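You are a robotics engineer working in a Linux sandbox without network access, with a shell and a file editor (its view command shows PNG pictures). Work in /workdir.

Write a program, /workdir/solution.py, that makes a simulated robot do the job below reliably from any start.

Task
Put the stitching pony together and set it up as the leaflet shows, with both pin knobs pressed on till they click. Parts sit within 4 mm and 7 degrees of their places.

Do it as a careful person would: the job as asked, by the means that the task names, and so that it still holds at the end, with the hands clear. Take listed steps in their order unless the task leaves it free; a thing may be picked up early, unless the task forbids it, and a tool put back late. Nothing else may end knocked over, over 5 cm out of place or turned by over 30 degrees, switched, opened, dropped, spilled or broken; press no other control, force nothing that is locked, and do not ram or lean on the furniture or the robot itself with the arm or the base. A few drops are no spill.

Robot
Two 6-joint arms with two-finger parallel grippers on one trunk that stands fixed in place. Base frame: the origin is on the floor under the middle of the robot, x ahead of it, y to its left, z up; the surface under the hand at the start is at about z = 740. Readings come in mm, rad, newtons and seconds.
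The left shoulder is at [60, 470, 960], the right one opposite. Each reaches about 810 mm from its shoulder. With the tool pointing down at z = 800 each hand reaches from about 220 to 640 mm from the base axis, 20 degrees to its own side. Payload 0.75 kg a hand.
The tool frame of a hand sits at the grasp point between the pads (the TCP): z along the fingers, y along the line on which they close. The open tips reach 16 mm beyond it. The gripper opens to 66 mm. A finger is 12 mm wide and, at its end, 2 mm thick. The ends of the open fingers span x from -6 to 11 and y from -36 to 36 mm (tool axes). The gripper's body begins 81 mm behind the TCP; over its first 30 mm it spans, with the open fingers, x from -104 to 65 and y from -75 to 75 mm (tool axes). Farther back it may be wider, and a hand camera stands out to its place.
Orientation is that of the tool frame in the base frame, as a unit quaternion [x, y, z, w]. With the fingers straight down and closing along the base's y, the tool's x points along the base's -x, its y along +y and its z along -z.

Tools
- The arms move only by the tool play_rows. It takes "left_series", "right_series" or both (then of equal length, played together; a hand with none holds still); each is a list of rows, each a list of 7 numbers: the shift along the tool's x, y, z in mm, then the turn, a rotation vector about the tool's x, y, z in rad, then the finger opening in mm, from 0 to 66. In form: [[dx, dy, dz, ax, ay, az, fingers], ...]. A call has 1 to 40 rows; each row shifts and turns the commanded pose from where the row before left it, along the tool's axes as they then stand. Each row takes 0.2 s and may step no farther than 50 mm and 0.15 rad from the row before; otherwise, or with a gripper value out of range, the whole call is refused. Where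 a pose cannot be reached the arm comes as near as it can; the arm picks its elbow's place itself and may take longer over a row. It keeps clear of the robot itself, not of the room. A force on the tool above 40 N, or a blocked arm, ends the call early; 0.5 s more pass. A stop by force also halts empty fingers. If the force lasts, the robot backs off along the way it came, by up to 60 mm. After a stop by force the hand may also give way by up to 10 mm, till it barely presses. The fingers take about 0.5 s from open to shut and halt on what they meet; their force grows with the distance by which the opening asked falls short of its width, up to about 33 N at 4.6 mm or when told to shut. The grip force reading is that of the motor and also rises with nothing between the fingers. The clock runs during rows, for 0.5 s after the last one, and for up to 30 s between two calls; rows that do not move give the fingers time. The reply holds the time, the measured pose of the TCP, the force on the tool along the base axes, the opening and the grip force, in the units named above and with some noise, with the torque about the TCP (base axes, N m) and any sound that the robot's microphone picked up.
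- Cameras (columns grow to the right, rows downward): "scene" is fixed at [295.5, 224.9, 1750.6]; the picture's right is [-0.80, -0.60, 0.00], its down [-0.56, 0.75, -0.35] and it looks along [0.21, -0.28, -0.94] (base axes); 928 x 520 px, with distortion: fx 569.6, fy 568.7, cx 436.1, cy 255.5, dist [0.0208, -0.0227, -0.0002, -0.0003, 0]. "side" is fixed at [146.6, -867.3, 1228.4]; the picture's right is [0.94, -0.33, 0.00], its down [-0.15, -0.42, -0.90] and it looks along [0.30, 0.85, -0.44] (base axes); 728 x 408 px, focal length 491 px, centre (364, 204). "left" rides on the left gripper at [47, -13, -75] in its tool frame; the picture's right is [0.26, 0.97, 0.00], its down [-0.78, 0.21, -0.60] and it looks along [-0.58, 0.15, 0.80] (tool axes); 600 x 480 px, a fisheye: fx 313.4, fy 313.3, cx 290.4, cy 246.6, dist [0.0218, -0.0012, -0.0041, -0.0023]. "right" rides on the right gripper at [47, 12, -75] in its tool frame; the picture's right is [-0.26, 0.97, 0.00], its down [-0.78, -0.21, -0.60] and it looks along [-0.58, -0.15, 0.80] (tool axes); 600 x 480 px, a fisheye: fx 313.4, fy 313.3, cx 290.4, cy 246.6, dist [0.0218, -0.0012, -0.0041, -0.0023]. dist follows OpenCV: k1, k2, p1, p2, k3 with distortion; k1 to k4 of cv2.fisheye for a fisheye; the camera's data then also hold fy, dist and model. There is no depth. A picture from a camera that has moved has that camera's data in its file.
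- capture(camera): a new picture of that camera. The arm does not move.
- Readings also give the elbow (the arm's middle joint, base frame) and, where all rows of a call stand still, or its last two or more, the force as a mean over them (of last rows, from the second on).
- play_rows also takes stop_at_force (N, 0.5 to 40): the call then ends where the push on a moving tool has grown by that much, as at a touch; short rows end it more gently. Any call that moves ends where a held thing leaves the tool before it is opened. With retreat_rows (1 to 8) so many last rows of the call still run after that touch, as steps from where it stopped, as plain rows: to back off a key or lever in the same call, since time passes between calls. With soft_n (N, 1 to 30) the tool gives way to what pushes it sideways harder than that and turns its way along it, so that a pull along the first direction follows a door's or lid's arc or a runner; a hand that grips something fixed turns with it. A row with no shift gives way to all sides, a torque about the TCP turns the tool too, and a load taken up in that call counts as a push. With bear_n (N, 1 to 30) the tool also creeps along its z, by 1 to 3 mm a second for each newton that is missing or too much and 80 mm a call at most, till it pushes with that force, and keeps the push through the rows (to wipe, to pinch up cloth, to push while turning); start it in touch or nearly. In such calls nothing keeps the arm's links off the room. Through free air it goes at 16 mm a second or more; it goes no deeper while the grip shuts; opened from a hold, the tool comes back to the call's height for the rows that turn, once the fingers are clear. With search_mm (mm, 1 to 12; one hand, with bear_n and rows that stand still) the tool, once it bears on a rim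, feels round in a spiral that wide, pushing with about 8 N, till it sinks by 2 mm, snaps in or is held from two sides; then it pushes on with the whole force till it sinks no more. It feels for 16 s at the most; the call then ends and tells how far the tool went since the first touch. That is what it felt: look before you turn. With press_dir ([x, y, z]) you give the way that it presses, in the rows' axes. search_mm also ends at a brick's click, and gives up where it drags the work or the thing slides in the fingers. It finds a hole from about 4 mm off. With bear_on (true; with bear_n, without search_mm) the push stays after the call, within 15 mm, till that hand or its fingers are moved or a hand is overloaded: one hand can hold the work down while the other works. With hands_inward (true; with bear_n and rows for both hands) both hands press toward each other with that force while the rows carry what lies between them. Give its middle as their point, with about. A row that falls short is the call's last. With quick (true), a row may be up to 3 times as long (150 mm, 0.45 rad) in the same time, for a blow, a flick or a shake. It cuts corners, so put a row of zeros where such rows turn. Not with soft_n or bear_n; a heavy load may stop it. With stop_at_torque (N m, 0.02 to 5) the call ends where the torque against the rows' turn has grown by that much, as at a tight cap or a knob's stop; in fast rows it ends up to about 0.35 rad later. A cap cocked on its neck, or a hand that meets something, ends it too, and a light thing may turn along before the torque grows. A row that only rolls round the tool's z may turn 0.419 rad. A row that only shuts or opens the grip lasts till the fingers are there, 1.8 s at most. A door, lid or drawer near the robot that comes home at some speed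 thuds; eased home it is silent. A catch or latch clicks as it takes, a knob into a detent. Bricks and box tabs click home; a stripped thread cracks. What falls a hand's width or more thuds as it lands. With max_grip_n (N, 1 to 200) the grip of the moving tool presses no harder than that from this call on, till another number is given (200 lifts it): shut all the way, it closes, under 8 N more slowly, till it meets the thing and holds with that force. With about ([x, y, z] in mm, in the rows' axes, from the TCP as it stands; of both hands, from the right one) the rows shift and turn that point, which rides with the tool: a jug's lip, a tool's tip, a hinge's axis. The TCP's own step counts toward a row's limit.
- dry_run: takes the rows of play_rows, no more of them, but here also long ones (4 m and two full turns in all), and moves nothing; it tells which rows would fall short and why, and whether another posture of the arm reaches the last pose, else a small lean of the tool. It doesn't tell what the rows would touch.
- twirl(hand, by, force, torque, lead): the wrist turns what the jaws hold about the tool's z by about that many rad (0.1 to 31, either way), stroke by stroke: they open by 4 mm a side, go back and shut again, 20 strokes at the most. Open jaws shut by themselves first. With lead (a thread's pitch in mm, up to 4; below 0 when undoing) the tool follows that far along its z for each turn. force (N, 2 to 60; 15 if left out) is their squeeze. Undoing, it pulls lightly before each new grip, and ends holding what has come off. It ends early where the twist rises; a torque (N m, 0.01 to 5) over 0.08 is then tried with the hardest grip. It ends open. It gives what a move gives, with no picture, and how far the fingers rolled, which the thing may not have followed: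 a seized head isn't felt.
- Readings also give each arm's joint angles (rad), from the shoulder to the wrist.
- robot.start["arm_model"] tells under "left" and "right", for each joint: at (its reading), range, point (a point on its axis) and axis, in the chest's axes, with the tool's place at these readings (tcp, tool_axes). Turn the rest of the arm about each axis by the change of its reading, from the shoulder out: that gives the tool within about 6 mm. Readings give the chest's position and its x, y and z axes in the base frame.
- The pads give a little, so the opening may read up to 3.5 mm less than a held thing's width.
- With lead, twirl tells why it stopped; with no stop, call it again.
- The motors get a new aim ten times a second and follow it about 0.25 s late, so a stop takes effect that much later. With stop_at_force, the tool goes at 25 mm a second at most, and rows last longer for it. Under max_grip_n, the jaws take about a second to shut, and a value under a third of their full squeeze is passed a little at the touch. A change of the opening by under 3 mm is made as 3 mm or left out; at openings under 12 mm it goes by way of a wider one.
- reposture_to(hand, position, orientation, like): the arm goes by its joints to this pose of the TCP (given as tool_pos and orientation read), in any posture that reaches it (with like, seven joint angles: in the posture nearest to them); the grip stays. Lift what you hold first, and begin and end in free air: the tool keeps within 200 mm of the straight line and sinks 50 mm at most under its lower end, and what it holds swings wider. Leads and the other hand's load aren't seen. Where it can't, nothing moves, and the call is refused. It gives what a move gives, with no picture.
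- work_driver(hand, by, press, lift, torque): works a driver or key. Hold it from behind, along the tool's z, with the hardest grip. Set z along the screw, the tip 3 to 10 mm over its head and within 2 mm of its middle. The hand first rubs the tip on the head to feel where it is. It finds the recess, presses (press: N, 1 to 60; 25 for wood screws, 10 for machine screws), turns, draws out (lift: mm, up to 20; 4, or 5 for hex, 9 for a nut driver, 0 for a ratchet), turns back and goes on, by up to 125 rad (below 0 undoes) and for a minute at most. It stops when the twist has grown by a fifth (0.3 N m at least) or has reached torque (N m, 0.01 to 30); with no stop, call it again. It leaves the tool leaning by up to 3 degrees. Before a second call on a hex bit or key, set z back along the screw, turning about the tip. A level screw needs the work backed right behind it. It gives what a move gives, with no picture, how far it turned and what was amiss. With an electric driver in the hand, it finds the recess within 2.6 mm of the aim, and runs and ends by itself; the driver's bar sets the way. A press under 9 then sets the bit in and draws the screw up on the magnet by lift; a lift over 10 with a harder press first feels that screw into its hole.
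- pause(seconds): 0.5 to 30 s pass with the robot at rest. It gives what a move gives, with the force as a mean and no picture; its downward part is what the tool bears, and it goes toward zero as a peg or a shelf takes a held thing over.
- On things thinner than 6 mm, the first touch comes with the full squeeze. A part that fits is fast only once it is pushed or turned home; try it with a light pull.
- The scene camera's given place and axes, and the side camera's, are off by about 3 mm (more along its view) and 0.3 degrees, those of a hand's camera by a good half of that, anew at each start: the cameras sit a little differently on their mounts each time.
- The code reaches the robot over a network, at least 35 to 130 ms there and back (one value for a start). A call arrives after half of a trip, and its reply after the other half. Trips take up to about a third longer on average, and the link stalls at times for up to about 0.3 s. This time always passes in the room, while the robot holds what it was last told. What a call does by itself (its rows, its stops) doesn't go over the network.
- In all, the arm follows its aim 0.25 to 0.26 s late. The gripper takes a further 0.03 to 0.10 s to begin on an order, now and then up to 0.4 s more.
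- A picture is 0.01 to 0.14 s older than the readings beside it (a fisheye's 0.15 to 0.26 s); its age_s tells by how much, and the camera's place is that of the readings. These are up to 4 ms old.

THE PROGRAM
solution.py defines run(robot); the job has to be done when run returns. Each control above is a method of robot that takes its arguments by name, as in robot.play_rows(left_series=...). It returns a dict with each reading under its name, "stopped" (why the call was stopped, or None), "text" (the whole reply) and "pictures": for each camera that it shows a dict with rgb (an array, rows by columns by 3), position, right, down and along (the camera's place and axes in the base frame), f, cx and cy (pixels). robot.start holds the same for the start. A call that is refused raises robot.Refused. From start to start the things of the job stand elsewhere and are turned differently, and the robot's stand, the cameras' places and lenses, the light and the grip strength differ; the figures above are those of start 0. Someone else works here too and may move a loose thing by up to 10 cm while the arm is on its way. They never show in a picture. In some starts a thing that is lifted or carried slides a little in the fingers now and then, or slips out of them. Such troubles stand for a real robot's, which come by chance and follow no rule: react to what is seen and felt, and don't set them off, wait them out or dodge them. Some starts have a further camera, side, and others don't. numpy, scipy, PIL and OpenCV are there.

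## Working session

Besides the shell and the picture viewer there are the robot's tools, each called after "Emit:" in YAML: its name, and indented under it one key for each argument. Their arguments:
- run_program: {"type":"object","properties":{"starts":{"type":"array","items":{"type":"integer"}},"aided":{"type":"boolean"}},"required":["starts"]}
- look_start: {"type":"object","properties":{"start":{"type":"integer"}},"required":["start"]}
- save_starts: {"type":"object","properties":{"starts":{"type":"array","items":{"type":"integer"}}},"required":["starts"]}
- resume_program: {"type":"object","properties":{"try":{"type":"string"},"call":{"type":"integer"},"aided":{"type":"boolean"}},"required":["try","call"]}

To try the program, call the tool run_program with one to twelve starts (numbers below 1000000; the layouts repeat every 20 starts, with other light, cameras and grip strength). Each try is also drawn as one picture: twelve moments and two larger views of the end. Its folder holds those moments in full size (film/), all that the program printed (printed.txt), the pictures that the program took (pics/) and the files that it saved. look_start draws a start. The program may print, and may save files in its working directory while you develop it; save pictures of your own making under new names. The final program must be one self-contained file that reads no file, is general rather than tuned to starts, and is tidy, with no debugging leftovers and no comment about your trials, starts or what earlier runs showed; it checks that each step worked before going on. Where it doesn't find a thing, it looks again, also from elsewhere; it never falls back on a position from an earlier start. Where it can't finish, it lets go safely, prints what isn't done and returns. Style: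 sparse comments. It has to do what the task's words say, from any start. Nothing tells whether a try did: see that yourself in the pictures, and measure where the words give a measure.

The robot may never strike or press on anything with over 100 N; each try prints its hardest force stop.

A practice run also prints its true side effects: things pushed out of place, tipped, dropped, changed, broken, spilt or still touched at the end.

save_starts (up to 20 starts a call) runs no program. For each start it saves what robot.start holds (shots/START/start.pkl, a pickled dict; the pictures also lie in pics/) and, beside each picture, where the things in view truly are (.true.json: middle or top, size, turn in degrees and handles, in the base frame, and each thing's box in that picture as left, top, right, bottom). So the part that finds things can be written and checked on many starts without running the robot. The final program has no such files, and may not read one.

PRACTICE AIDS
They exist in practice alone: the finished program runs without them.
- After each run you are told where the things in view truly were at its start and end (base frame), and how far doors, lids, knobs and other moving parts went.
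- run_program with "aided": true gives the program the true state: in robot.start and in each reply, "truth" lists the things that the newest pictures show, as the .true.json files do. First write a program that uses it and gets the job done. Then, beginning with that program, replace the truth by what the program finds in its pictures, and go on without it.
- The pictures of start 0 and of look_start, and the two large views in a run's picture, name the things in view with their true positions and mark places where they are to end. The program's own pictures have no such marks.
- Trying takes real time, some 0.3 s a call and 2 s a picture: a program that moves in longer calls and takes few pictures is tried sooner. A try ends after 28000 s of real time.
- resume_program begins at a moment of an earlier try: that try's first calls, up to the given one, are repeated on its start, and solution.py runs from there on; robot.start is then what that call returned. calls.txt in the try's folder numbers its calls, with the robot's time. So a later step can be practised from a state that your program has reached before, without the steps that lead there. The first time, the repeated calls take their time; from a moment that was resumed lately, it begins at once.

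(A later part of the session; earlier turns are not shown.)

```bash
cd /workdir; cat src/a_geom.py src/b_parts.py src/c_robot.py
```

```text
"""Assembles the stitching pony: model-based tracking of all parts, regrasp planning, compliant insertion."""
import functools
import itertools
import re

import cv2
import numpy as np
from scipy.sparse.csgraph import dijkstra
from scipy.spatial import ConvexHull
from scipy.spatial.transform import Rotation

DEG = np.pi / 180
HANDS = ('left', 'right')
TABLE = 740.0
EX, EY, EZ = np.eye(3)


# ---------------------------------------------------------------- poses

def norm(v, axis=-1):
    return np.linalg.norm(v, axis=axis)


def unit(v):
    v = np.asarray(v, float)
    return v / (np.linalg.norm(v, axis=-1, keepdims=True) + 1e-12)


def skew(v):
    return np.array([[0, -v[2], v[1]], [v[2], 0, -v[0]], [-v[1], v[0], 0]], float)


def rot(v):
    return cv2.Rodrigues(np.asarray(v, float))[0]


def rotvec(R):
    return Rotation.from_matrix(R[:3, :3]).as_rotvec()


def angle(R):
    return np.arccos(np.clip((np.trace(R[:3, :3]) - 1) / 2, -1, 1))


def rx(a):
    return rot(EX * a)


def ry(a):
    c, s = np.cos(a), np.sin(a)
    return np.array([[c, 0, s], [0, 1, 0], [-s, 0, c]])


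def rz(a):
    c, s = np.cos(a), np.sin(a)
    return np.array([[c, -s, 0], [s, c, 0], [0, 0, 1]])


def turn_onto(a, b):
    """The smallest rotation that takes direction a to direction b."""
    a, b = unit(a), unit(b)
    c = np.cross(a, b)
    if norm(c) < 1e-9:
        return np.eye(3) if a @ b > 0 else rot(unit(np.cross(a, [.3, .5, .8])) * np.pi)
    return rot(unit(c) * np.arctan2(norm(c), a @ b))


def pose(p=(0, 0, 0), R=None):
    T = np.eye(4)
    T[:3, 3] = p
    if R is not None:
        T[:3, :3] = R
    return T


def inv(T):
    return pose(-T[:3, :3].T @ T[:3, 3], T[:3, :3].T)


def apply(T, P):
    return np.asarray(P, float) @ T[:3, :3].T + T[:3, 3]


def shifted(T, d):
    return pose(T[:3, 3] + d, T[:3, :3])


def nudge(T, d):
    """T moved by the shift d[:3] and the turn d[3:], both in its own axes."""
    return T @ pose(d[:3], rot(d[3:]))


def between(A, B):
    D = inv(A) @ B
    return np.r_[D[:3, 3], rotvec(D)]


def blend(A, B, t):
    return nudge(A, between(A, B) * t)


def adjoint(T):
    """Takes a small motion of frame T, in its own axes, to the same motion of the parent frame."""
    A = np.zeros((6, 6))
    A[:3, :3] = A[3:, 3:] = T[:3, :3]
    A[:3, 3:] = skew(T[:3, 3]) @ T[:3, :3]
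    return A


# ---------------------------------------------------------------- solids

class Piece:
    """A convex solid; without a material it is cut out of the others."""

    def __init__(self, verts, mat=None):
        self.verts, self.mat = np.array(verts, float), mat
        planes = []
        self.hull = ConvexHull(self.verts)
        for e in self.hull.equations:
            if not any(np.abs(e - q).max() < 1e-5 for q in planes):
                planes.append(e)
        self.planes = np.array(planes)
        on = np.abs(self.verts @ self.planes[:, :3].T + self.planes[:, 3]) < 1e-4
        shared = on.astype(int) @ on.T
        self.edges = [(i, j, *np.flatnonzero(on[i] & on[j])[:2]) for i, j in zip(*np.nonzero(np.triu(shared, 1) >= 2))]


def span(r):
    return (-r / 2, r / 2) if np.isscalar(r) else r


def box(x, y, z, mat=None):
    return Piece(list(itertools.product(span(x), span(y), span(z))), mat)


def stack(levels, mat=None, axis=2):
    """The hull of rectangles (height, extent, extent) set along an axis."""
    verts = [(a, b, h) for h, u, v in levels for a in span(u) for b in span(v)]
    return Piece(np.roll(verts, axis - 2, axis=1), mat)


def lathe(profile, mat=None, at=(0, 0), sides=28):
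    t = np.arange(sides) * 2 * np.pi / sides
    k = 2 / (1 + np.cos(np.pi / sides))
    return Piece([(at[0] + k * r * np.cos(a), at[1] + k * r * np.sin(a), z) for z, r in profile for a in t], mat)


def cylinder(r, z0, z1, mat=None, at=(0, 0)):
    return lathe([(z0, r), (z1, r)], mat, at)


class Shape:
    """Convex pieces less cut-outs, with points sampled along the edges that result."""

    def __init__(self, *pieces, step=1.5):
        self.pieces = pieces
        self.planes = np.vstack([p.planes for p in pieces])
        self.first = np.cumsum([0] + [len(p.planes) for p in pieces[:-1]])
        self.solid = np.array([p.mat is not None for p in pieces])
        self.mats = np.array([-1 if p.mat is None else p.mat for p in pieces])
        self.verts = np.vstack([p.verts for p in pieces if p.mat is not None])
        self.lo, self.hi = self.verts.min(0), self.verts.max(0)
        self.middle = (self.lo + self.hi) / 2
        self.radius = norm(self.verts - self.middle).max()
        self.hull = self.verts[ConvexHull(self.verts).vertices]
        self._sample_edges(step)
        self._sample_faces()

    def _sample_faces(self, count=1500):
        corners = np.vstack([p.verts[p.hull.simplices] for p in self.pieces])
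        normals = np.vstack([p.hull.equations[:, :3] * (-1 if p.mat is None else 1) for p in self.pieces])
        area = np.cumsum(norm(np.cross(corners[:, 1] - corners[:, 0], corners[:, 2] - corners[:, 0]))) / 2
        u = np.arange(count)[:, None] * [.8191725, .6710436, .5497005] % 1 + 1e-6
        k, r = np.searchsorted(area, u[:, 0] * area[-1] * .99999), np.sqrt(u[:, 1])
        P = (corners[k] * np.c_[1 - r, r * (1 - u[:, 2]), r * u[:, 2]][:, :, None]).sum(1)
        keep = (self.distance(P + .1 * normals[k]) > 0) & (self.distance(P - .1 * normals[k]) < 0)
        self.face, self.face_normal, self.area = P[keep], normals[k][keep], area[-1] * keep.mean()
        depth = self._depths(self.face - .1 * self.face_normal)
        self.face_mat = self.mats[np.where(self.solid, depth, np.inf).argmin(1)]
        self.centre = self.face.mean(0)

    def _sample_edges(self, step):
        rows = []
        for k, p in enumerate(self.pieces):
            sign = 1 if self.solid[k] else -1
            for e, (i, j, f, g) in enumerate(p.edges):
                a, b = p.verts[i], p.verts[j]
                n = max(1, int(norm(b - a) / step))
                for m in range(n):
                    t = (m + .5) / n
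                    rows.append([*(a + t * (b - a)), *unit(b - a), *(sign * p.planes[f, :3]), *(sign * p.planes[g, :3]),
                                 norm(b - a) / n, k, e, t])
        rows = np.array(rows)
        P, tangent, n1, n2 = np.split(rows[:, :12], 4, axis=1)
        around = (np.arange(24) + .37) * np.pi / 12
        ring = n1[:, None] * np.cos(around)[:, None] + np.cross(tangent, n1)[:, None] * np.sin(around)[:, None]
        inside = self.distance((P[:, None] + .05 * ring).reshape(-1, 3)).reshape(len(P), 24) < 0
        count = inside.sum(1)
        smooth = (n1 * n2).sum(1) > np.cos(20 * DEG)
        keep = (count > 0) & (count < 24) & (smooth | (count != 12))
        keep[keep] = np.isin(np.arange(keep.sum()), np.unique(P[keep].round(2), axis=0, return_index=True)[1])
        self.points, self.tangent, self.n1, self.n2 = P[keep], tangent[keep], n1[keep], n2[keep]
        self.origin, self.gap = rows[keep, 13:], rows[keep, 12]
        self.smooth = (smooth & (np.abs(count - 12) <= 2))[keep]
        self.outward = -unit((ring * inside[:, :, None]).sum(1))[keep]
        self.crease = np.abs(count[keep] - 12) * 15
        self.sharpness = np.cos(count[keep] * np.pi / 24)
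        self.hollow = count[keep] > 13
        self.rank = (np.arange(keep.sum()) * .6180339887) % 1
        skin = self.points[~self.hollow]
        self.skin = np.vstack([self.hull, skin[np.unique((skin / 3.5).round(), axis=0, return_index=True)[1]]])

    def _depths(self, P):
        return np.maximum.reduceat(P @ self.planes[:, :3].T + self.planes[:, 3], self.first, axis=1)

    def distance(self, P):
        """Signed distance of points from the solid; a lower bound near its edges."""
        d = self._depths(P)
        out = d[:, self.solid].min(1)
        return out if self.solid.all() else np.maximum(out, -d[:, ~self.solid].min(1) + 1e-3)

    def rests(self):
        """The poses, on a floor at height 0, in which it stays."""
        hull, found = ConvexHull(self.hull), []
        for e in hull.equations:
            if not any(T[2, :3] @ e[:3] < -.999 for T in found):
                T = pose((0, 0, -e[3]), turn_onto(e[:3], -EZ))
                foot, centre = apply(T, self.hull), apply(T, self.centre)
                foot = cv2.convexHull(np.float32(foot[foot[:, 2] < .02, :2]))
                if cv2.pointPolygonTest(foot, (float(centre[0]), float(centre[1])), True) > .03 * centre[2]:
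                    found.append(shifted(T, -centre * [1, 1, 0]))
        return found

    def cast(self, origin, dirs):
        """Range and material of the first hit along each ray; inf and -1 for a miss."""
        slope = (dirs @ self.planes[:, :3].T).astype(np.float32)
        slope[np.abs(slope) < 1e-7] = 1e-7
        t = -(self.planes[:, :3] @ origin + self.planes[:, 3]).astype(np.float32) / slope
        enter = np.maximum(np.maximum.reduceat(np.where(slope < 0, t, -1e6), self.first, axis=1), 0)
        leave = np.minimum.reduceat(np.where(slope > 0, t, 1e6), self.first, axis=1)
        hit = enter < leave
        if self.solid.all():
            depth = np.where(hit, enter, np.inf)
            k = depth.argmin(1)
            depth = depth.min(1)
            return depth, np.where(np.isfinite(depth), self.mats[k], -1)
        depth = np.where(hit, np.where(self.solid, enter, leave), np.inf)
        probe = depth[:, :, None] + .03
        within = (enter[:, None] < probe) & (probe < leave[:, None])
        depth[~within[:, :, self.solid].any(2) | within[:, :, ~self.solid].any(2)] = np.inf
        k, rays = depth.argmin(1), np.arange(len(dirs))
        mat = self.mats[(within[rays, k] & self.solid).argmax(1)]
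        depth = depth[rays, k]
        return depth, np.where(np.isfinite(depth), mat, -1)


def cast(bodies, origin, dirs):
    """Range, body number and material that rays meet first among (shape, pose) pairs."""
    depth, who, mat = np.full(len(dirs), np.inf), np.full(len(dirs), -1), np.full(len(dirs), -1)
    for k, (shape, T) in enumerate(bodies):
        to = apply(T, shape.middle) - origin
        reach = to @ to - shape.radius ** 2
        rays = np.flatnonzero(dirs @ to > np.sqrt(reach)) if reach > 0 else np.arange(len(dirs))
        if len(rays):
            d, m = shape.cast(apply(inv(T), origin), dirs[rays] @ T[:3, :3])
            nearer = d < depth[rays]
            rays = rays[nearer]
            depth[rays], who[rays], mat[rays] = d[nearer], k, m[nearer]
    return depth, who, mat


# ---------------------------------------------------------------- lenses

class Lens:
    def __init__(self, picture):
        self.f = np.array([picture['f'], picture.get('fy', picture['f'])], float)
        self.c = np.array([picture['cx'], picture['cy']], float)
        self.k = np.r_[np.array(picture.get('dist', ()), float), np.zeros(5)][:5]
        self.fisheye = picture.get('model') == 'fisheye'
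        self.size = np.array(picture['rgb'].shape[1::-1])
        u, v = np.arange(self.size[0]), np.arange(self.size[1])[:, None]
        self.field = (u > 1) & (u < self.size[0] - 2) & (v > 1) & (v < self.size[1] - 2)
        if self.fisheye:
            self.field &= np.hypot(u - self.c[0], v - self.c[1]) < self.f[0]

    def project(self, P):
        k, x, y, z = self.k.tolist(), P[..., 0], P[..., 1], P[..., 2]
        if self.fisheye:
            r = np.sqrt(x * x + y * y) + 1e-6
            a = np.minimum(np.arctan2(r, z), 1.45)
            s = a * a
            g = a * (1 + s * (k[0] + s * (k[1] + s * (k[2] + s * k[3])))) / r
            x, y = x * g, y * g
        else:
            x, y = x / np.maximum(z, 1.), y / np.maximum(z, 1.)
            s = np.minimum(x * x + y * y, 1.5)
            g = 1 + s * (k[0] + s * (k[1] + s * k[4])) + 2 * (k[2] * y + k[3] * x)
            x, y = x * g + k[3] * s, y * g + k[2] * s
        return np.stack([x * float(self.f[0]) + float(self.c[0]), y * float(self.f[1]) + float(self.c[1])], -1)

    def rays(self, pixels):
        k, m = self.k, (np.asarray(pixels, float).reshape(-1, 2) - self.c) / self.f
        if self.fisheye:
            r = a = np.minimum(norm(m), 1.35) + 1e-9
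            for _ in range(4):
                s = a * a
                a = r / (1 + s * (k[0] + s * (k[1] + s * (k[2] + s * k[3]))))
            return np.c_[unit(m) * np.sin(a)[:, None], np.cos(a)]
        P = np.c_[m, np.ones(len(m))]
        for _ in range(4):
            P[:, :2] += m - (self.project(P) - self.c) / self.f
        return unit(P)

    def sees(self, pixels, margin=3):
        ok = ((pixels >= margin) & (pixels < self.size - 1 - margin)).all(-1)
        return ok & (norm((pixels - self.c) / self.f) < 1.0) if self.fisheye else ok


def camera_pose(picture):
    u, _, vt = np.linalg.svd(np.array([picture['right'], picture['down'], picture['along']], float).T)
    return pose(picture['position'], u @ vt)
# ---------------------------------------------------------------- the kit

WALNUT, BEECH, RED, BLACK, STEEL, CREAM, BLUE, GOLD, ORANGE, YELLOW, GREEN, BENCH = range(12)

# Clouds of (r, b, g) = log of (red/green, blue/green, green) against the bench: mean, spread, slopes r:g, b:g, b:r.
COLOURS = {
    WALNUT: [((.32, -.23, -1.14), (.07, .04, .24), (-.01, .00, -.88)),
             ((.27, -.15, -.53), (.04, .03, .13), (-.10, -.01, -.84))],
    BEECH: [((.27, -.37, -.50), (.05, .05, .25), (-.05, -.02, -1.11)),
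            ((.22, -.30, .07), (.03, .04, .10), (-.07, .02, -.68)),
            ((.12, -.26, .09), (.07, .04, .09), (-.02, .00, -.31))],
    RED: [((.79, -.12, -1.48), (.12, .04, .19), (-.07, .03, -.23)),
          ((.77, -.08, -.80), (.09, .03, .12), (-.41, .01, -.27))],
    BLACK: [((.05, -.03, -1.44), (.04, .04, .22), (-.07, .02, -.35)),
            ((.02, .01, -.80), (.03, .03, .23), (-.05, .02, -.37))],
    CREAM: [((.00, -.04, .31), (.05, .04, .10), (.10, -.19, -.83))],
    BLUE: [((-.22, .34, -1.15), (.08, .04, .15), (.03, -.09, -.68))],
    GOLD: [((.27, -.91, -.63), (.03, .16, .14), (.06, -.09, -4.04))],
    ORANGE: [((.62, -.48, -.84), (.07, .06, .18), (.10, -.07, -1.58)),
             ((.49, -.38, -.24), (.10, .09, .13), (-.41, .19, -.77))],
    YELLOW: [((.19, -.64, -.41), (.03, .06, .21), (-.03, -.14, -1.25)),
             ((.06, -.45, .25), (.08, .07, .10), (.00, -.16, -1.40))],
    GREEN: [((-.19, -.19, -.73), (.06, .06, .28), (.07, .06, .49)),
            ((-.21, -.16, -.19), (.04, .03, .09), (.01, .00, .33))],
    BENCH: [((.01, -.01, -.48), (.06, .04, .23), (.06, -.06, -.88)),
            ((.00, .00, -.04), (.02, .02, .11), (.01, -.02, -.19))],
}


def about(middle, width):
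    return middle - width / 2, middle + width / 2


def grid(x, y, z):
    return np.array(list(itertools.product(np.atleast_1d(x), np.atleast_1d(y), np.atleast_1d(z))), float)


class Kind:
    """A sort of thing: its shape, the half turns that leave it the same, and pinches as (axis, width, middles)."""

    def __init__(self, name, shape, halves=(), pinches=(), turned=False, leans=False):
        self.name, self.shape, self.pinches, self.turned, self.leans = name, shape, pinches, turned, leans
        self.fixture = not pinches
        turns = [np.eye(3)] + [rot(axis * np.pi) for axis in halves]
        self.alike = np.array([self.about_middle(R) for R in turns])
        if turned:
            self.alike = np.array([S @ pose(R=rz(a)) for S in self.alike for a in np.arange(24) * np.pi / 12])
        self.mats = np.unique(shape.face_mat)
        self.rests = []
        for T in [pose(-shape.centre * [1, 1, 0])] + shape.rests():
            if all((S[:3, :3] @ T[2, :3]) @ U[2, :3] < .985 for U in self.rests for S in self.alike):
                self.rests.append(T)

    def about_middle(self, R):
        return pose(self.shape.middle - R @ self.shape.middle, R)

    def apart(self, A, B):
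        """Distance and angle between two poses, allowing for the symmetries."""
        D = inv(A) @ B @ self.alike
        cosine = D[:, 2, 2] if self.turned else (np.trace(D[:, :3, :3], axis1=1, axis2=2) - 1) / 2
        return norm(apply(A, self.shape.middle) - apply(B, self.shape.middle)), np.arccos(np.clip(cosine.max(), -1, 1))


def jaw_section(*corners):
    return Piece([(x, y, z) for x, z in corners for y in span(43.8)], BEECH)


def bar_handle():
    outline = [(31.5, 16.8)] + [(75.5 + 12 * np.sin(a), 4.8 + 12 * np.cos(a)) for a in np.linspace(0, np.pi / 2, 6)]
    return Piece([(x, side * y, z) for x, y in outline for side in (1, -1) for z in (.1, 13.9)], BEECH)


def reel(name, thread):
    shape = Shape(cylinder(19, 0, 3, CREAM), cylinder(17.8, 3, 46, thread), cylinder(19, 46, 49, CREAM),
                  cylinder(5.5, 0, 49))
    return Kind(name, shape, [EX], [(EY, 37, grid(0, 0, (24.5, 33)))], turned=True)


BASE = Kind('base', Shape(
    box(320, 110, (1.5, 23.8), WALNUT), box(91.4, 71.7, (23.8, 41.6), WALNUT), box(15.5, 31.5, (28.5, 41.6)),
    *[box(about(x, 17.5), 45.5, (13.5, 41.6)) for x in (-24, 24)],
    *[cylinder(7.6, 7.5, 23.8, at=(-128, y)) for y in (-28, 28)],
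    cylinder(9.7, 7.5, 23.8, at=(126, 27)), box(about(126, 35.7), about(-26, 23.7), (16.6, 23.8))))
BASE_BY_MORTISES = Kind('base', BASE.shape, [], [(EX, 30.5, grid(0, (-10, 0, 10), (33, 37)))])
SPACER = Kind('spacer', Shape(
    box(31, 43.8, (12, 81.8), WALNUT), box(13.6, 29.7, (.2, 12), WALNUT), box(31, 22, about(48, 16.1))),
    [EZ], [(EY, 43.8, grid((-7, 0, 7), 0, (30, 48, 68))), (EX, 31, grid(0, (-10, 0, 10), (26, 69)))], leans=True)
JAW = Kind('jaw', Shape(
    jaw_section((-8, .6), (8, .6), (8, 112), (-8, 112)), jaw_section((8, 112), (-8, 112), (9, 142), (19.7, 142)),
    jaw_section((9, 142), (19.7, 142), (9, 167.3), (19.7, 167.3)), box(16, 21.9, about(64, 16))),
    [], [(EY, 43.8, np.vstack([grid(0, 0, (20, 45, 65, 85, 105)), [(7, 0, 127), (14.3, 0, 150)]])),
         (EX, 16, grid(0, (-12, 0, 12), (20, 42, 86, 102))), (EX, 10.7, grid(14.3, (-12, 0, 12), 155))], leans=True)
COVER = Kind('cover', Shape(box(18, 50.5, (0, 22.6), RED), box(12.6, 45.6, (0, 19.3))),
             [EZ], [(EY, 50.5, np.vstack([grid(0, 0, 12), grid((-4, 0, 4), 0, 17)])), (EX, 18, grid(0, (-14, 0, 14), (12, 18)))])
BAR = Kind('draw bar', Shape(
    bar_handle(), stack([(-87.5, 13.7, about(7, 8.4)), (-80.9, 19.8, (0, 14)), (31.5, 19.8, (0, 14))], BEECH, axis=0),
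    box((-63.8, -44.3), 9, (0, 14))),
    [EX], [(EY, 33.6, grid((42, 56, 70), 0, 7)), (EY, 19.8, grid((-25, 0, 20), 0, 7)),
           (EZ, 13.8, grid((45, 72), (-8, 0, 8), 7))])
WASHER = Kind('washer', Shape(box(11.8, 39.6, (0, 33.6), BLACK), box(11.8, 22.4, about(16.8, 16.3))),
              [EX, EY, EZ], [(EY, 39.6, grid((-2, 0), 0, (16.8, 24))), (EX, 11.8, grid(0, (-10, 0, 10), 29)),
                             (EZ, 33.6, grid(0, (0, 10), 16.8))])
WEDGE = Kind('wedge', Shape(box(16.8, 19.6, (30.2, 55.6), WALNUT), stack([(0, 9, 8), (30.2, 17.2, 8)], WALNUT)),
             [EZ], [(EY, 19.6, grid(0, 0, (41, 47))), (EX, 16.8, grid(0, 0, (41, 47)))])
PIN = Kind('reel pin', Shape(cylinder(7, 0, 16, STEEL), lathe([(16, 4.95), (75.8, 4.95), (77.3, 3.45)], STEEL)),
           [], [(EY, 9.9, grid(0, 0, (36, 50, 64)))], turned=True)
BLUE_REEL, GOLD_REEL = reel('blue reel', BLUE), reel('gold reel', GOLD)
KNOB = Kind('knob', Shape(lathe([(0, 10.45), (12.7, 10.45), (16.4, 8.3), (18, 2)], BLACK), cylinder(5.2, 0, 11)),
            [], [(EY, 20.9, grid(0, 0, (8, 11)))], turned=True)
NEEDLE_CASE = Kind('needle case', Shape(lathe([(0, 8.9), (59.8, 8.9), (62, 7.5)], ORANGE)),
                   [], [(EY, 17.8, grid(0, 0, (34, 48)))], turned=True)
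WAX = Kind('beeswax', Shape(box(33.5, 21.5, (0, 23.4), YELLOW)),
           [EX, EY, EZ], [(EY, 21.5, grid(0, 0, (12, 17))), (EX, 33.5, grid(0, 0, (12, 17))),
                          (EZ, 23.4, grid(0, (0, 5), 11.7))])
RACK = Kind('rack', Shape(box(230, 71.7, (0, 24), GREEN),
                          *[box(about(x, w), 18.3, (7, 24)) for x, w in ((78, 46.3), (0, 46.3), (-78, 32.3))]))
TRAY = Kind('pin tray', Shape(box(190, 52, (0, 24), GREEN), box(about(72, 15.3), 9.7, (7, 24)),
                              *[cylinder(r, 7, 24, at=(x, 0)) for x, r in ((-72, 8), (-26, 8), (22, 10))]))
TRAY_PINS = (pose((-72, 0, 7)), pose((-26, 0, 7)))
UNKNOWN = Shape(cylinder(90, 0, 120, BLACK), step=8)
LEAFLET = Kind('leaflet', Shape(stack([(3, (0, 4), 420), (263, (147, 151), 420)], CREAM), step=4))


class Seat:
    """Where a part goes in its holder; it comes in over the travel against out, and is guided by its host."""

    def __init__(self, holder, kind, T, travel, host=None, out=EZ, straddle=0., shorts=()):
        self.holder, self.kind, self.T, self.travel, self.host, self.out = holder, kind, T, travel, host, unit(out)
        self.straddle, self.shorts = straddle, shorts
        self.thing, self.clicked, self.snug, self.troubles, self.mends = None, kind is not KNOB, True, 0, 0

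    @property
    def outward(self):
        return self.holder.pose[:3, :3] @ self.out

    @property
    def guide(self):
        return self.host.thing if self.host and self.host.thing else self.holder

    def place(self, s=0.):
        """The part's pose in the room when it still has s to go."""
        T = shifted(self.T, self.out * s)
        return self.guide.pose @ (T if self.guide is self.holder else inv(self.host.T) @ T)

    def gauge(self, T):
        """How far a part at T has to go, how far it is off to the side, and by what angle."""
        d = apply(T, self.kind.shape.middle) - apply(self.place(), self.kind.shape.middle)
        return d @ self.outward, norm(np.cross(d, self.outward)), self.kind.apart(self.place(), T)[1]


def leaflet_steps(base):
    seat = functools.partial(Seat, base)
    jaws = [seat(JAW, pose((-24, 0, 13.6)), 28), seat(JAW, pose((24, 0, 13.6), rz(np.pi)), 28)]
    bar = seat(BAR, pose((.8, 0, 70)), 119, out=EX, shorts=(20, 45, 70))
    pins = [seat(PIN, pose((-128, y, 8)), 16) for y in (28, -28)]
    return [[seat(SPACER, pose((0, 0, 29.6)), 12)], jaws,
            [seat(COVER, jaw.T @ pose((14.4, 0, 148.2)), 20, jaw) for jaw in jaws], [bar],
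            [seat(WASHER, pose((-38.2, 0, 60.2)), 55, bar, -EX, 31, (15, 30))],
            [seat(WEDGE, pose((-54, 0, 53.6)), 30, bar, (-.05, 0, 1))], pins,
            [seat(kind, pin.T @ pose(EZ * 16.3), 61, pin, straddle=22) for kind, pin in zip((BLUE_REEL, GOLD_REEL), pins)],
            [seat(KNOB, pin.T @ pose(EZ * 67.6), 10, pin) for pin in pins],
            [seat(NEEDLE_CASE, pose((126, 27, 7.5)), 16.5), seat(WAX, pose((126, -26, 16.6)), 7.5)]]


def rack_seats(rack):
    return [Seat(rack, JAW, pose((x, 0, 6.4), rz(a * DEG)), 17) for x in (0, 78) for a in (90, -90)]
# ---------------------------------------------------------------- the robot's build

UPPER_ARM = np.array([59.55, 0, 300])
FOREARM, HAND_LENGTH = 300., 199.7
JOINT_LOW = np.array([-2.6, -1.7, .42, -2.95, .22, -2.95])
JOINT_HIGH = np.array([2.6, 1.225, 2.9, 2.95, 2.05, 2.95])
OPEN = 66.
TIP, PAD = np.array([3.8, 0, 16.1]), np.array([3., 0, 9])
HAND_BALLS = np.array([(0, 0, -48, 76), (-4, 0, -104, 88), (-100, 0, -113, 37)], float)
COMPLIANCE = np.array([2.9, 2.9, 2.4, 9, 9, 9]) * 1e-6


def spin(axis, a):
    R = np.zeros(np.shape(a) + (3, 3))
    i, j = (axis + 1) % 3, (axis + 2) % 3
    R[..., axis, axis], R[..., i, i], R[..., j, j] = 1, np.cos(a), np.cos(a)
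    R[..., j, i], R[..., i, j] = np.sin(a), -np.sin(a)
    return R


def poses(p, R):
    T = np.zeros(np.shape(R)[:-2] + (4, 4))
    T[..., :3, :3], T[..., :3, 3], T[..., 3, 3] = R, p, 1
    return T


def links(q):
    """Poses of upper arm, forearm and tool as seen from the shoulder, for any number of postures."""
    a = np.moveaxis(np.asarray(q, float), -1, 0)
    upper = spin(2, a[0]) @ spin(1, a[1])
    fore = upper @ spin(1, a[2])
    tool = fore @ spin(2, a[3]) @ spin(1, a[4]) @ spin(2, a[5])
    elbow = upper @ UPPER_ARM
    return poses(0, upper), poses(elbow, fore), poses(elbow + fore[..., 2] * FOREARM + tool[..., 2] * HAND_LENGTH, tool)


def posture(T):
    """Joint angles for tool poses seen from the shoulder; out of reach, the elbow comes out straight."""
    x, y, z = np.moveaxis(T[..., :3, 3] - T[..., :3, 2] * HAND_LENGTH, -1, 0)
    upper, lean, r = norm(UPPER_ARM), np.arctan2(UPPER_ARM[0], UPPER_ARM[2]), np.hypot(x, y)
    bend = np.arccos(np.clip((r * r + z * z - upper ** 2 - FOREARM ** 2) / (2 * upper * FOREARM), -1, 1))
    yaw = np.arctan2(y, x)
    lift = np.arctan2(r, z) - np.arctan2(FOREARM * np.sin(bend), upper + FOREARM * np.cos(bend)) - lean
    M = spin(1, -(lift + bend + lean)) @ spin(2, -yaw) @ T[..., :3, :3]
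    return np.stack([yaw, lift, bend + lean, np.arctan2(M[..., 1, 2], M[..., 0, 2]),
                     np.arccos(np.clip(M[..., 2, 2], -1, 1)), np.arctan2(M[..., 2, 1], -M[..., 2, 0])], -1)


def slack(q):
    return np.minimum(q - JOINT_LOW, JOINT_HIGH - q).min(-1)


def overreach(origin, T):
    """How far the wrist would have to go beyond its reach for the tool to stand at T."""
    wrist = T[..., :3, 3] - T[..., :3, 2] * HAND_LENGTH - origin
    elbow = spin(1, JOINT_HIGH[1]) @ UPPER_ARM
    return np.hypot(np.maximum(norm(wrist[..., :2]) - elbow[0], 0), wrist[..., 2] - elbow[2]) - FOREARM


def tool_jacobian(q):
    """Small motion of the tool, in its own axes, for each joint."""
    upper, fore, tool = links(q)
    wrist = apply(tool, -EZ * HAND_LENGTH)
    axes = np.array([EZ, upper[:3, 1], upper[:3, 1], fore[:3, 2], fore[:3, :3] @ rz(q[3])[:, 1], tool[:3, 2]])
    arms = tool[:3, 3] - np.array([np.zeros(3), np.zeros(3), fore[:3, 3], wrist, wrist, wrist])
    return np.hstack([np.cross(axes, arms) @ tool[:3, :3], axes @ tool[:3, :3]]).T


def trunk_gap(origin, q):
    """How far the hand is from where the robot holds it off its own trunk."""
    tool = links(q)[2]
    P = HAND_BALLS[:, :3] @ tool[..., :3, :3].swapaxes(-1, -2) + tool[..., None, :3, 3] + origin
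    ledge = norm(np.maximum(P[..., ::2] - (159, 824), 0)) - HAND_BALLS[:, 3]
    post = np.hypot(norm(P[..., 1, :2] - origin[:2]), np.maximum(P[..., 1, 2] - 834, 0)) - 194
    return np.minimum(ledge.min(-1), post)


def camera_mount(hand):
    side = 1 if hand == 'left' else -1
    along = unit([-.577, side * .1527, .8024])
    down = unit(np.cross(along, [side * .256, .9667, 0]))
    return pose((47.15, -side * 12.45, -75.4), np.c_[np.cross(down, along), down, along])


def finger(side, extra=0.):
    """One finger, grown by extra, with its pad's plane at y = 0."""
    def across(a, b):
        return side * (a - extra), side * (b + extra)
    blade = stack([(16.1 + extra, (-1.3 - extra, 9 + extra), across(.05, .55)),
                   (-46, (-23 - extra, 20.9 + extra), across(5.9, 29.6))], BLACK)
    return Shape(blade, box((-24 - extra, 27.7 + extra), across(6, 27), (-83, -44 + extra), BLACK))


FINGERS = {side: finger(side) for side in (1, -1)}
FINGER_SHADOWS = {side: finger(side, 2.) for side in (1, -1)}
PALM = Shape(box((-32, 22), 150, (-106, -81), BLACK), box((-36, 32), 76, (-225, -106), BLACK),
             box((-110, -32), 48, (-146, -98), BLACK), box((22, 65), 50, (-106, -76), BLACK), step=3)
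UPPER_LINK = Shape(box((-38, 38), 80, (-60, 330), BLACK), box((0, 100), 90, (255, 340), BLACK), step=6)
FORE_LINK = Shape(box(70, 84, (-40, 325), BLACK), step=6)
PLATFORM = Shape(box((-100, 182), 1320, (740, 800), BLACK),
                 *[box(about(60, w), about(y, w), (790, top), BLACK) for y in (-470, 470) for w, top in ((170, 885), (100, 1000))],
                 step=12)
PARK = {'left': np.array([.3, -.6, 1.9, 0, 1.5, 0]), 'right': np.array([-.3, -.6, 1.9, 0, 1.5, 0])}
```

```bash
cd /workdir; cat src/d_view.py src/e_fit.py
```

```text
# ---------------------------------------------------------------- pictures

GAMMA = 2.
BINS = np.array([56, 56, 20])
FEATURE_LO = np.array([-.55, -1.5, -2.3])
FEATURE_HI = np.array([1.35, .95, .75])


def colour_features(rgb, grey):
    c = np.log(np.asarray(rgb, np.float32) / grey.astype(np.float32) + np.float32(.08)) - np.float32(np.log(1.08))
    return np.stack([c[..., 0] - c[..., 1], c[..., 2] - c[..., 1], c[..., 1]], -1)


def colour_table():
    """The chance of each material for every bin of the colour features."""
    axes = [FEATURE_LO[i] + (np.arange(BINS[i]) + .5) * (FEATURE_HI[i] - FEATURE_LO[i]) / BINS[i] for i in range(3)]
    cells = grid(*axes)
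    density = np.zeros((BENCH + 1, len(cells)))
    for mat, blobs in COLOURS.items():
        for mean, spread, slope in blobs:
            d = (cells - mean) @ np.array([[1, -slope[2], 0], [0, 1, 0], [-slope[0], -slope[1], 1]])
            density[mat] += (1 + ((d / spread) ** 2).sum(1) / 10) ** -6.5 / np.prod(spread) / len(blobs)
    return np.float32(density / (.5 * density + .5 * density.sum(0) + .5 * density[BENCH] * (density != density[BENCH]) + .15))


COLOUR_TABLE = colour_table()


class View:
    """One picture with its lens and, for each pixel, the chance of each material."""

    def __init__(self, name, picture, grey=None):
        self.name, self.lens, self.nominal = name, Lens(picture), camera_pose(picture)
        self.rgb = np.ascontiguousarray(picture['rgb'])
        self.image = cv2.GaussianBlur(self.rgb.astype(np.float32), (0, 0), .6)
        self.grey = self._bench_grey(grey)
        bins = (colour_features(self.image, self.grey) - FEATURE_LO) * (BINS / (FEATURE_HI - FEATURE_LO))
        bins = np.clip(bins.astype(np.int32), 0, BINS - 1)
        self.bins = ((bins[..., 0] * BINS[1] + bins[..., 1]) * BINS[2] + bins[..., 2]).astype(np.uint16)

    def _bench_grey(self, usual):
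        """The colour of the bench; from picture to picture, little but its brightness changes."""
        spots = grid(np.arange(270, 700, 9.), np.arange(-450, 240, 9.), TABLE)
        uv = self.lens.project(apply(inv(self.nominal), spots))
        uv = uv[self.lens.sees(uv)].astype(int)
        uv = uv[np.unique(uv // 6, axis=0, return_index=True)[1]]
        for c in (self.image[uv[:, 1], uv[:, 0]], self.image[::8, ::8].reshape(-1, 3)):
            c = c[(c.max(1) < 1.45 * c.min(1)) & (c.min(1) > 35)]
            if usual is not None:
                change = np.log(c / usual)
                c = c[(norm(change - change[:, 1:2]) < .08) & (np.abs(change[:, 1]) < .4)]
            if len(c) > 60:
                c = c[c[:, 1] > .62 * np.percentile(c[:, 1], 85)]
                tint = c / c[:, 1:2]
                return np.median(c[norm(tint - np.median(tint, 0)) <= np.median(norm(tint - np.median(tint, 0)))], 0)
            if usual is not None:
                return usual
        return np.full(3, 140.)

    def chance(self, mat, uv=None):
        if uv is None:
            return COLOUR_TABLE[mat][self.bins]
        u = np.clip(np.rint(uv[..., 0]).astype(int), 0, self.lens.size[0] - 1)
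        v = np.clip(np.rint(uv[..., 1]).astype(int), 0, self.lens.size[1] - 1)
        return COLOUR_TABLE[mat, self.bins[v, u]]

    def profiles(self, uv, normal, mat, reach, step):
        """Along each normal: the offsets (px), colours, strength of the edges, and how much of mat ends there."""
        s = np.arange(-np.ceil(reach), np.ceil(reach) + .1, step)
        line = (uv[:, None] + s[:, None] * normal[:, None]).astype(np.float32)
        side = (normal[:, None, ::-1] * [1, -1]).astype(np.float32)
        profile = sum(cv2.remap(self.image, line + k * side, None, cv2.INTER_LINEAR, borderMode=cv2.BORDER_REPLICATE)
                      for k in np.float32([-1, 0, 1])) / 3
        n = int(1 / step)
        rise = np.zeros(profile.shape[:2], np.float32)
        rise[:, n:-n] = norm(profile[:, 2 * n:] - profile[:, :-2 * n])
        strength = rise / (.25 * self.grey.mean() + .75 * cv2.blur(profile.mean(2), (4 * n + 1, 1)))
        strength[:, 1:-1] *= (rise[:, 1:-1] >= rise[:, :-2]) & (rise[:, 1:-1] > rise[:, 2:])
        filled = cv2.blur(self.chance(np.maximum(mat, 0)[:, None], line), (3 * n | 1, 1))
        drop, k = np.zeros_like(filled), 3 * n // 2 + n
        drop[:, k:-k] = filled[:, :-2 * k] - filled[:, 2 * k:]
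        return s, profile, np.minimum(strength, 1.), np.where(mat[:, None] < 0, np.float32(.6), np.clip(drop, 0, 1))

    def find_edges(self, uv, normal, mat, spread):
        """Offset (px) along each normal to the likeliest edge, and its strength; mat is what lies behind it or -1."""
        s, profile, strength, drop = self.profiles(uv, normal, mat, min(2.5 * spread.max() + 4, 14), .5)
        score = np.sqrt(strength) * (.25 + .75 * drop) * np.exp(-.5 * (s / spread[:, None]) ** 2)
        best, rows = np.clip(score.argmax(1), 1, len(s) - 2), np.arange(len(uv))
        near = np.clip(best[:, None] + np.arange(-4, 5), 0, len(s) - 1)
        light = np.diff(profile[rows[:, None], near] ** GAMMA, axis=1)
        change = np.maximum((light * light[:, 3:5].sum(1)[:, None]).sum(2), 0) ** 2 + 1e-9
        offset = s[best] + .5 * (change @ np.arange(-3.5, 4)) / change.sum(1)
        found = (np.abs(offset) < 2.5 * spread + 1) & (drop[rows, best] > .15)
        return offset, strength[rows, best] * found


class Outline:
    """The edge points of one body that a camera can see."""

    def __init__(self, view, camera, bodies, k, spacing=3., blockers=()):
        shape, T = bodies[k]
        to_camera = inv(camera) @ T
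        eye = inv(to_camera)[:3, 3]
        sight = shape.points - eye
        rng = norm(sight)
        sight /= rng[:, None]
        f1, f2 = (shape.n1 * sight).sum(1), (shape.n2 * sight).sum(1)
        across = np.cross(shape.tangent, sight)
        keep = np.where(shape.smooth, (f1 * f2 < 0) & ~shape.hollow,
                        (shape.outward * sight).sum(1) < (shape.sharpness + .1) * norm(across))
        keep &= shape.rank * spacing < shape.gap * norm(across) * view.lens.f[0] / rng
        i = np.flatnonzero(keep)
        P = apply(to_camera, shape.points[i])
        i = i[view.lens.sees(view.lens.project(P), 5) & (P[:, 2] > 10)]
        self.body, self.total = k, len(i)
        self.index, self.mat, self.crease, self.weight = i, np.zeros(0, int), np.zeros(0), np.zeros(0)
        self.points = self.tangent = np.zeros((0, 3))
        if not len(i):
            return
        across = unit(across[i] * np.where((across[i] * shape.outward[i]).sum(1) < 0, -1, 1)[:, None])
        pixel = (rng[i] / view.lens.f[0])[:, None]
        spots = np.vstack([shape.points[i] + a * pixel * across for a in (0, -1.2, 2)])
        depth, who, mat = (a.reshape(3, -1) for a in cast(bodies, camera[:3, 3], unit(spots - eye) @ T[:3, :3].T))
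        seen = (depth[0] > rng[i] - .8) & ~((who[1:] != k) & (depth[1:] < rng[i] - 3)).any(0) & (who[1] == k)
        self.total = int((seen | (who[1] != k) & (who[1] >= 0)).sum())
        if len(blockers):
            seen &= (cast(blockers, camera[:3, 3], sight[i] @ T[:3, :3].T)[0] > rng[i])
        pale = (mat[1] == CREAM) & (shape is not LEAFLET.shape)
        behind = np.where((mat[1] != mat[2]) & (mat[1] != STEEL) & ~pale, mat[1], -1)
        self.weight = np.where(pale & (mat[2] < 0) | (mat[1] == mat[2]), .4, 1)[seen]
        sharp = (who[2] != k) | (np.abs(np.minimum(depth[2], 1e4) - depth[1]) > 8 * pixel[:, 0]) | (mat[1] != mat[2])
        self.index, self.mat = i[seen], behind[seen]
        self.crease = np.where(sharp, 90, shape.crease[i])[seen]
        self.points = shape.points[self.index]
        self.tangent = np.cross(sight[i], across)[seen]

    def project(self, lens, to_camera):
        """Pixels, outward normals, and how each pixel moves along its normal with the point in the camera frame."""
        P = apply(to_camera, self.points)
        uv = lens.project(P)
        J = np.stack([(lens.project(P + .05 * e) - uv) / .05 for e in np.eye(3)], -1)
        along = unit((J @ (self.tangent @ to_camera[:3, :3].T)[:, :, None])[..., 0])
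        normal = along[:, ::-1] * [1, -1]
        return uv, normal, (normal[:, None] @ J)[:, 0]
# ---------------------------------------------------------------- fitting shapes to pictures

RNG = np.random.default_rng(1)


def spread_of(T, shift, turn, centre=np.zeros(3), axes=np.eye(3)):
    """Covariance, in T's own axes, of shifts and of turns about a point of it, both given along outer axes."""
    A = adjoint(pose(centre, T[:3, :3].T @ axes))
    return A @ np.diag(np.r_[np.broadcast_to(shift, 3), np.broadcast_to(turn, 3) * DEG] ** 2 + 1e-12) @ A.T


def silhouette(view, camera, shape, T, mask, value):
    for piece in shape.pieces:
        if piece.mat is not None:
            ends = piece.verts[np.array(piece.edges)[:, :2]]
            P = (ends[:, 0] + np.linspace(0, 1, 7)[:, None, None] * (ends[:, 1] - ends[:, 0])).reshape(-1, 3)
            P = apply(inv(camera) @ T, P)
            P = P[P[:, 2] > .25 * norm(P)]
            if len(P) > 2:
                cv2.fillConvexPoly(mask, cv2.convexHull(np.int32(np.rint(view.lens.project(P)))), value)


class Evidence:
    """How well each pixel of a shot speaks for a kind, leaving out what other bodies account for."""

    # Weights against and for, over: bare table, backdrop, print, a body of another colour, one of the same colour.
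    SAY = np.float32([[1, .3, .5, .25, .3], [1, .05, .3, 1, 0]])

    def __init__(self, shot, kind, others, blur=.8):
        self.shot, self.kind = shot, kind
        width, height = shot.lens.size
        taken = np.zeros((height, width), np.uint8)
        bodies = [(shape, T, 2 if shape is LEAFLET.shape else 4 if np.isin(shape.mats, kind.mats).any() else 3)
                  for shape, T in others + shot.blockers]
        for shape, T, value in sorted(bodies, key=lambda b: b[2]):
            silhouette(shot, shot.pose, shape, T, taken, value)
        taken = np.maximum(cv2.dilate(taken, np.ones((3, 3), np.uint8)), shot.backdrop())
        self.maps = np.zeros((len(kind.mats), height, width), np.float32)
        for i, mat in enumerate(kind.mats):
            E = 2 * shot.chance(mat) - 1
            E *= self.SAY[(E > 0) * 1, taken]
            self.maps[i] = cv2.GaussianBlur(E * shot.lens.field, (0, 0), blur)

    def at(self, P, layer=0):
        uv = np.rint(self.shot.lens.project(P)).astype(np.int32)
        width, height = self.shot.lens.size
        return self.maps[layer, np.clip(uv[..., 1], 0, height - 1), np.clip(uv[..., 0], 0, width - 1)]

    def votes(self, spots):
        P = apply(inv(self.shot.pose), spots).astype(np.float32)
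        return self.at(P, np.arange(len(self.maps))[:, None]).max(0)

    def _sample(self, Ts, count):
        """Evidence at points of the surface, and of a grown copy of it, each with the area that it shows."""
        shape = self.kind.shape
        X = (inv(self.shot.pose) @ Ts).astype(np.float32)
        turn, shift = X[:, :3, :3].transpose(0, 2, 1), X[:, None, :3, 3]
        face, normal = shape.face[:count], shape.face_normal[:count]
        layer = np.searchsorted(self.kind.mats, shape.face_mat[:count])
        grown = 1 + max(9, shape.radius / 4) / (shape.hi - shape.lo)
        P = np.float32(face) @ turn + shift
        area = np.maximum(-(P * (np.float32(normal) @ turn)).sum(-1) / norm(P), 0) * np.float32(shape.area / count)
        rim = np.float32(shape.middle + (face - shape.middle) * grown) @ turn + shift
        return self.at(P, layer), area, self.at(rim, layer), area * np.float32(grown.prod() * norm(normal / grown))

    def score(self, Ts, count=150):
        """For many poses: the area (mm^2) that agrees in colour, less that of a rim around it."""
        inner, area, outer, grown = self._sample(Ts, count)
        return 1.6 * (inner * area).sum(1) - 1.35 * (outer * grown).sum(1) * area.sum(1) / grown.sum(1)

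    def fill(self, T):
        inner, area, outer, grown = self._sample(T[None], 400)
        return np.array([(inner * area).sum(), (np.abs(inner) * area).sum(),
                         (outer * grown).sum() - (inner * area).sum(), grown.sum() - area.sum()])

    def worth(self, T):
        pixel = norm(apply(T, self.kind.shape.middle) - self.shot.pose[:3, 3]) / self.shot.lens.f[0]
        return self.fill(T)[0] / pixel ** .7


def scatter(Ts, cov, scale):
    values, vectors = np.linalg.eigh(cov)
    d = (RNG.normal(size=(len(Ts), 6)) * np.sqrt(np.maximum(values, 0))) @ vectors.T * scale
    return Ts @ poses(d[:, :3], Rotation.from_rotvec(d[:, 3:]).as_matrix())


def shake(Ts, middle, shift, turn, scale):
    """Random shifts and turns about the middle, along the room's axes."""
    R = Rotation.from_rotvec(RNG.normal(size=(len(Ts), 3)) * turn * scale).as_matrix() @ Ts[:, :3, :3]
    centre = Ts[:, :3, :3] @ middle + Ts[:, :3, 3] + RNG.normal(size=(len(Ts), 3)) * shift * scale
    return poses(centre - R @ middle, R)


def climb(score, Ts, vary, rounds=10, brood=16):
    """Improves each pose by random trials of shrinking size; returns them best first."""
    Ts, best = Ts.copy(), score(Ts)
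    for k in range(rounds):
        trials = vary(np.repeat(Ts, brood, 0), .12 ** (k / rounds) * RNG.uniform(.2, 1, (len(Ts) * brood, 1)))
        marks = score(trials).reshape(len(Ts), brood)
        better = marks.max(1) > best
        Ts[better] = trials.reshape(len(Ts), brood, 4, 4)[np.arange(len(Ts)), marks.argmax(1)][better]
        best = np.maximum(best, marks.max(1))
    order = np.argsort(-best)
    return Ts[order], best[order]


class Fit:
    """A shape drawn onto the edges in some shots, from a first guess, under a prior about T."""

    def __init__(self, shape, T, cov, shots, others, guess=None, reach=None):
        self.T = T if guess is None else guess
        stiffness = np.linalg.inv(cov)
        search = cov if reach is None else reach
        for _ in range(3):
            bodies = others + [(shape, self.T)]
            self.outlines = [(s, Outline(s, s.pose, bodies, len(others), 3.5, s.blockers)) for s in shots]
            moved = self._agree(stiffness, between(T, self.T), search)
            if moved < 2:
                break
            search = search * .3
        for spread in (1.5, 1.1, .95):
            H, g = self._measure(spread)
            step = np.linalg.solve(H + stiffness, g - stiffness @ between(T, self.T))
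            self.T, self.H, self.g = nudge(self.T, step), H, g - H @ step
        self.share = self.hits / max(self.points, 1)
        self.whole = self.points / max(sum(o.total for _, o in self.outlines), 1)

    def _lines(self):
        for shot, outline in self.outlines:
            if len(outline.index) >= 4:
                X = inv(shot.pose) @ self.T
                uv, normal, G = outline.project(shot.lens, X)
                G = G @ X[:3, :3]
                yield shot, outline, uv, normal, np.c_[G, np.cross(outline.points, G)]

    def _agree(self, stiffness, strayed, search):
        """From many starts at once, slides the outline to where most of it lies on edges; gives the move (px)."""
        lines = list(self._lines())
        if not lines:
            return 0.
        J = np.vstack([line[-1] for line in lines])
        haze = min(np.percentile(((J @ search) * J).sum(1), 80) ** .5, 14)
        if haze < .8:
            return 0.
        marks, starts = [], int(20 + 10 * haze)
        for shot, outline, uv, normal, _ in lines:
            s, _, strength, drop = shot.profiles(uv, normal, outline.mat, 3 * haze + 5, 1.)
            marks.append(np.minimum(strength / .25, 1) * (strength > .08) * (.1 + drop) * (outline.crease >= 40)[:, None])
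        marks, rows = np.vstack(marks).astype(np.float32), np.arange(len(J))
        squares, trust = (J[:, :, None] * J[:, None]).reshape(-1, 36), min(1, 60 / len(J))
        d = RNG.multivariate_normal(np.zeros(6), search, starts, check_valid='ignore') * np.linspace(0, 1.6, starts)[:, None]
        for width in np.repeat(np.geomspace(max(haze / 2.5, 1), .9, 4), 2):
            bell = np.exp(-.5 * ((s[:, None] - s) / width) ** 2).astype(np.float32)
            mass, moment = marks @ bell, (marks * s.astype(np.float32)) @ bell
            at = np.clip(np.rint(d @ J.T - s[0]).astype(int), 0, len(s) - 1)
            weight = np.minimum(mass[rows, at], 1)
            target = moment[rows, at] / (mass[rows, at] + 1e-9)
            gain = 3 * trust / width ** 2
            d = np.linalg.solve(gain * (weight @ squares).reshape(-1, 6, 6) + stiffness,
                                (gain * (weight * target) @ J - stiffness @ strayed)[:, :, None])[..., 0]
        best = d[np.argmax(trust * weight.sum(1) - .4 * (((d + strayed) @ stiffness) * (d + strayed)).sum(1))]
        self.T = nudge(self.T, best)
        return np.percentile(np.abs(J @ best), 90)

    def _measure(self, spread):
        H, g = np.zeros((6, 6)), np.zeros(6)
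        self.points = self.hits = self.inner_hits = 0
        for shot, outline, uv, normal, J in self._lines():
            play = np.maximum(.5 * norm(J[:, :3]), 1)
            offset, strength = shot.find_edges(uv, normal, outline.mat, spread * play)
            rim, good = outline.crease >= 90, (strength > .08) & (outline.crease >= 40)
            weight = good * np.minimum(strength / .3, 1) ** 2 / (1 + (offset / (.8 * spread * play)) ** 2) ** 2 / .4 / play ** 2
            near = good * np.minimum(strength / .2, outline.weight) * np.exp(-.5 * (offset / play) ** 2)
            self.points, self.hits = self.points + outline.weight[rim].sum(), self.hits + near[rim].sum()
            self.inner_hits += near[~rim].sum()
            # Blur and shadow move all rims in or out alike, and no model is exact: both cap what one shot can tell.
            J = np.c_[J, rim]
            h, b = J.T @ (J * weight[:, None]), J.T @ (weight * offset)
            h[6, 6] += 1 / .35 ** 2
            h, b = h[:6, :6] - np.outer(h[:6, 6], h[6, :6]) / h[6, 6], b[:6] - h[:6, 6] * b[6] / h[6, 6]
            X, centre = inv(shot.pose) @ self.T, outline.points.mean(0)
            P = apply(X, outline.points)
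            pixel, size = norm(P).mean() / shot.lens.f[0], norm(outline.points - centre).mean() + 1
            across = np.hypot(.12, .25 * pixel)
            floor = spread_of(X, [across, across, 2.5 * across], np.hypot(.05, across / size / DEG), centre,
                              turn_onto(EZ, P.mean(0)))
            damp = np.linalg.inv(np.eye(6) + h @ floor)
            H, g = H + damp @ h, g + damp @ b
        return (H + H.T) / 2, g
```

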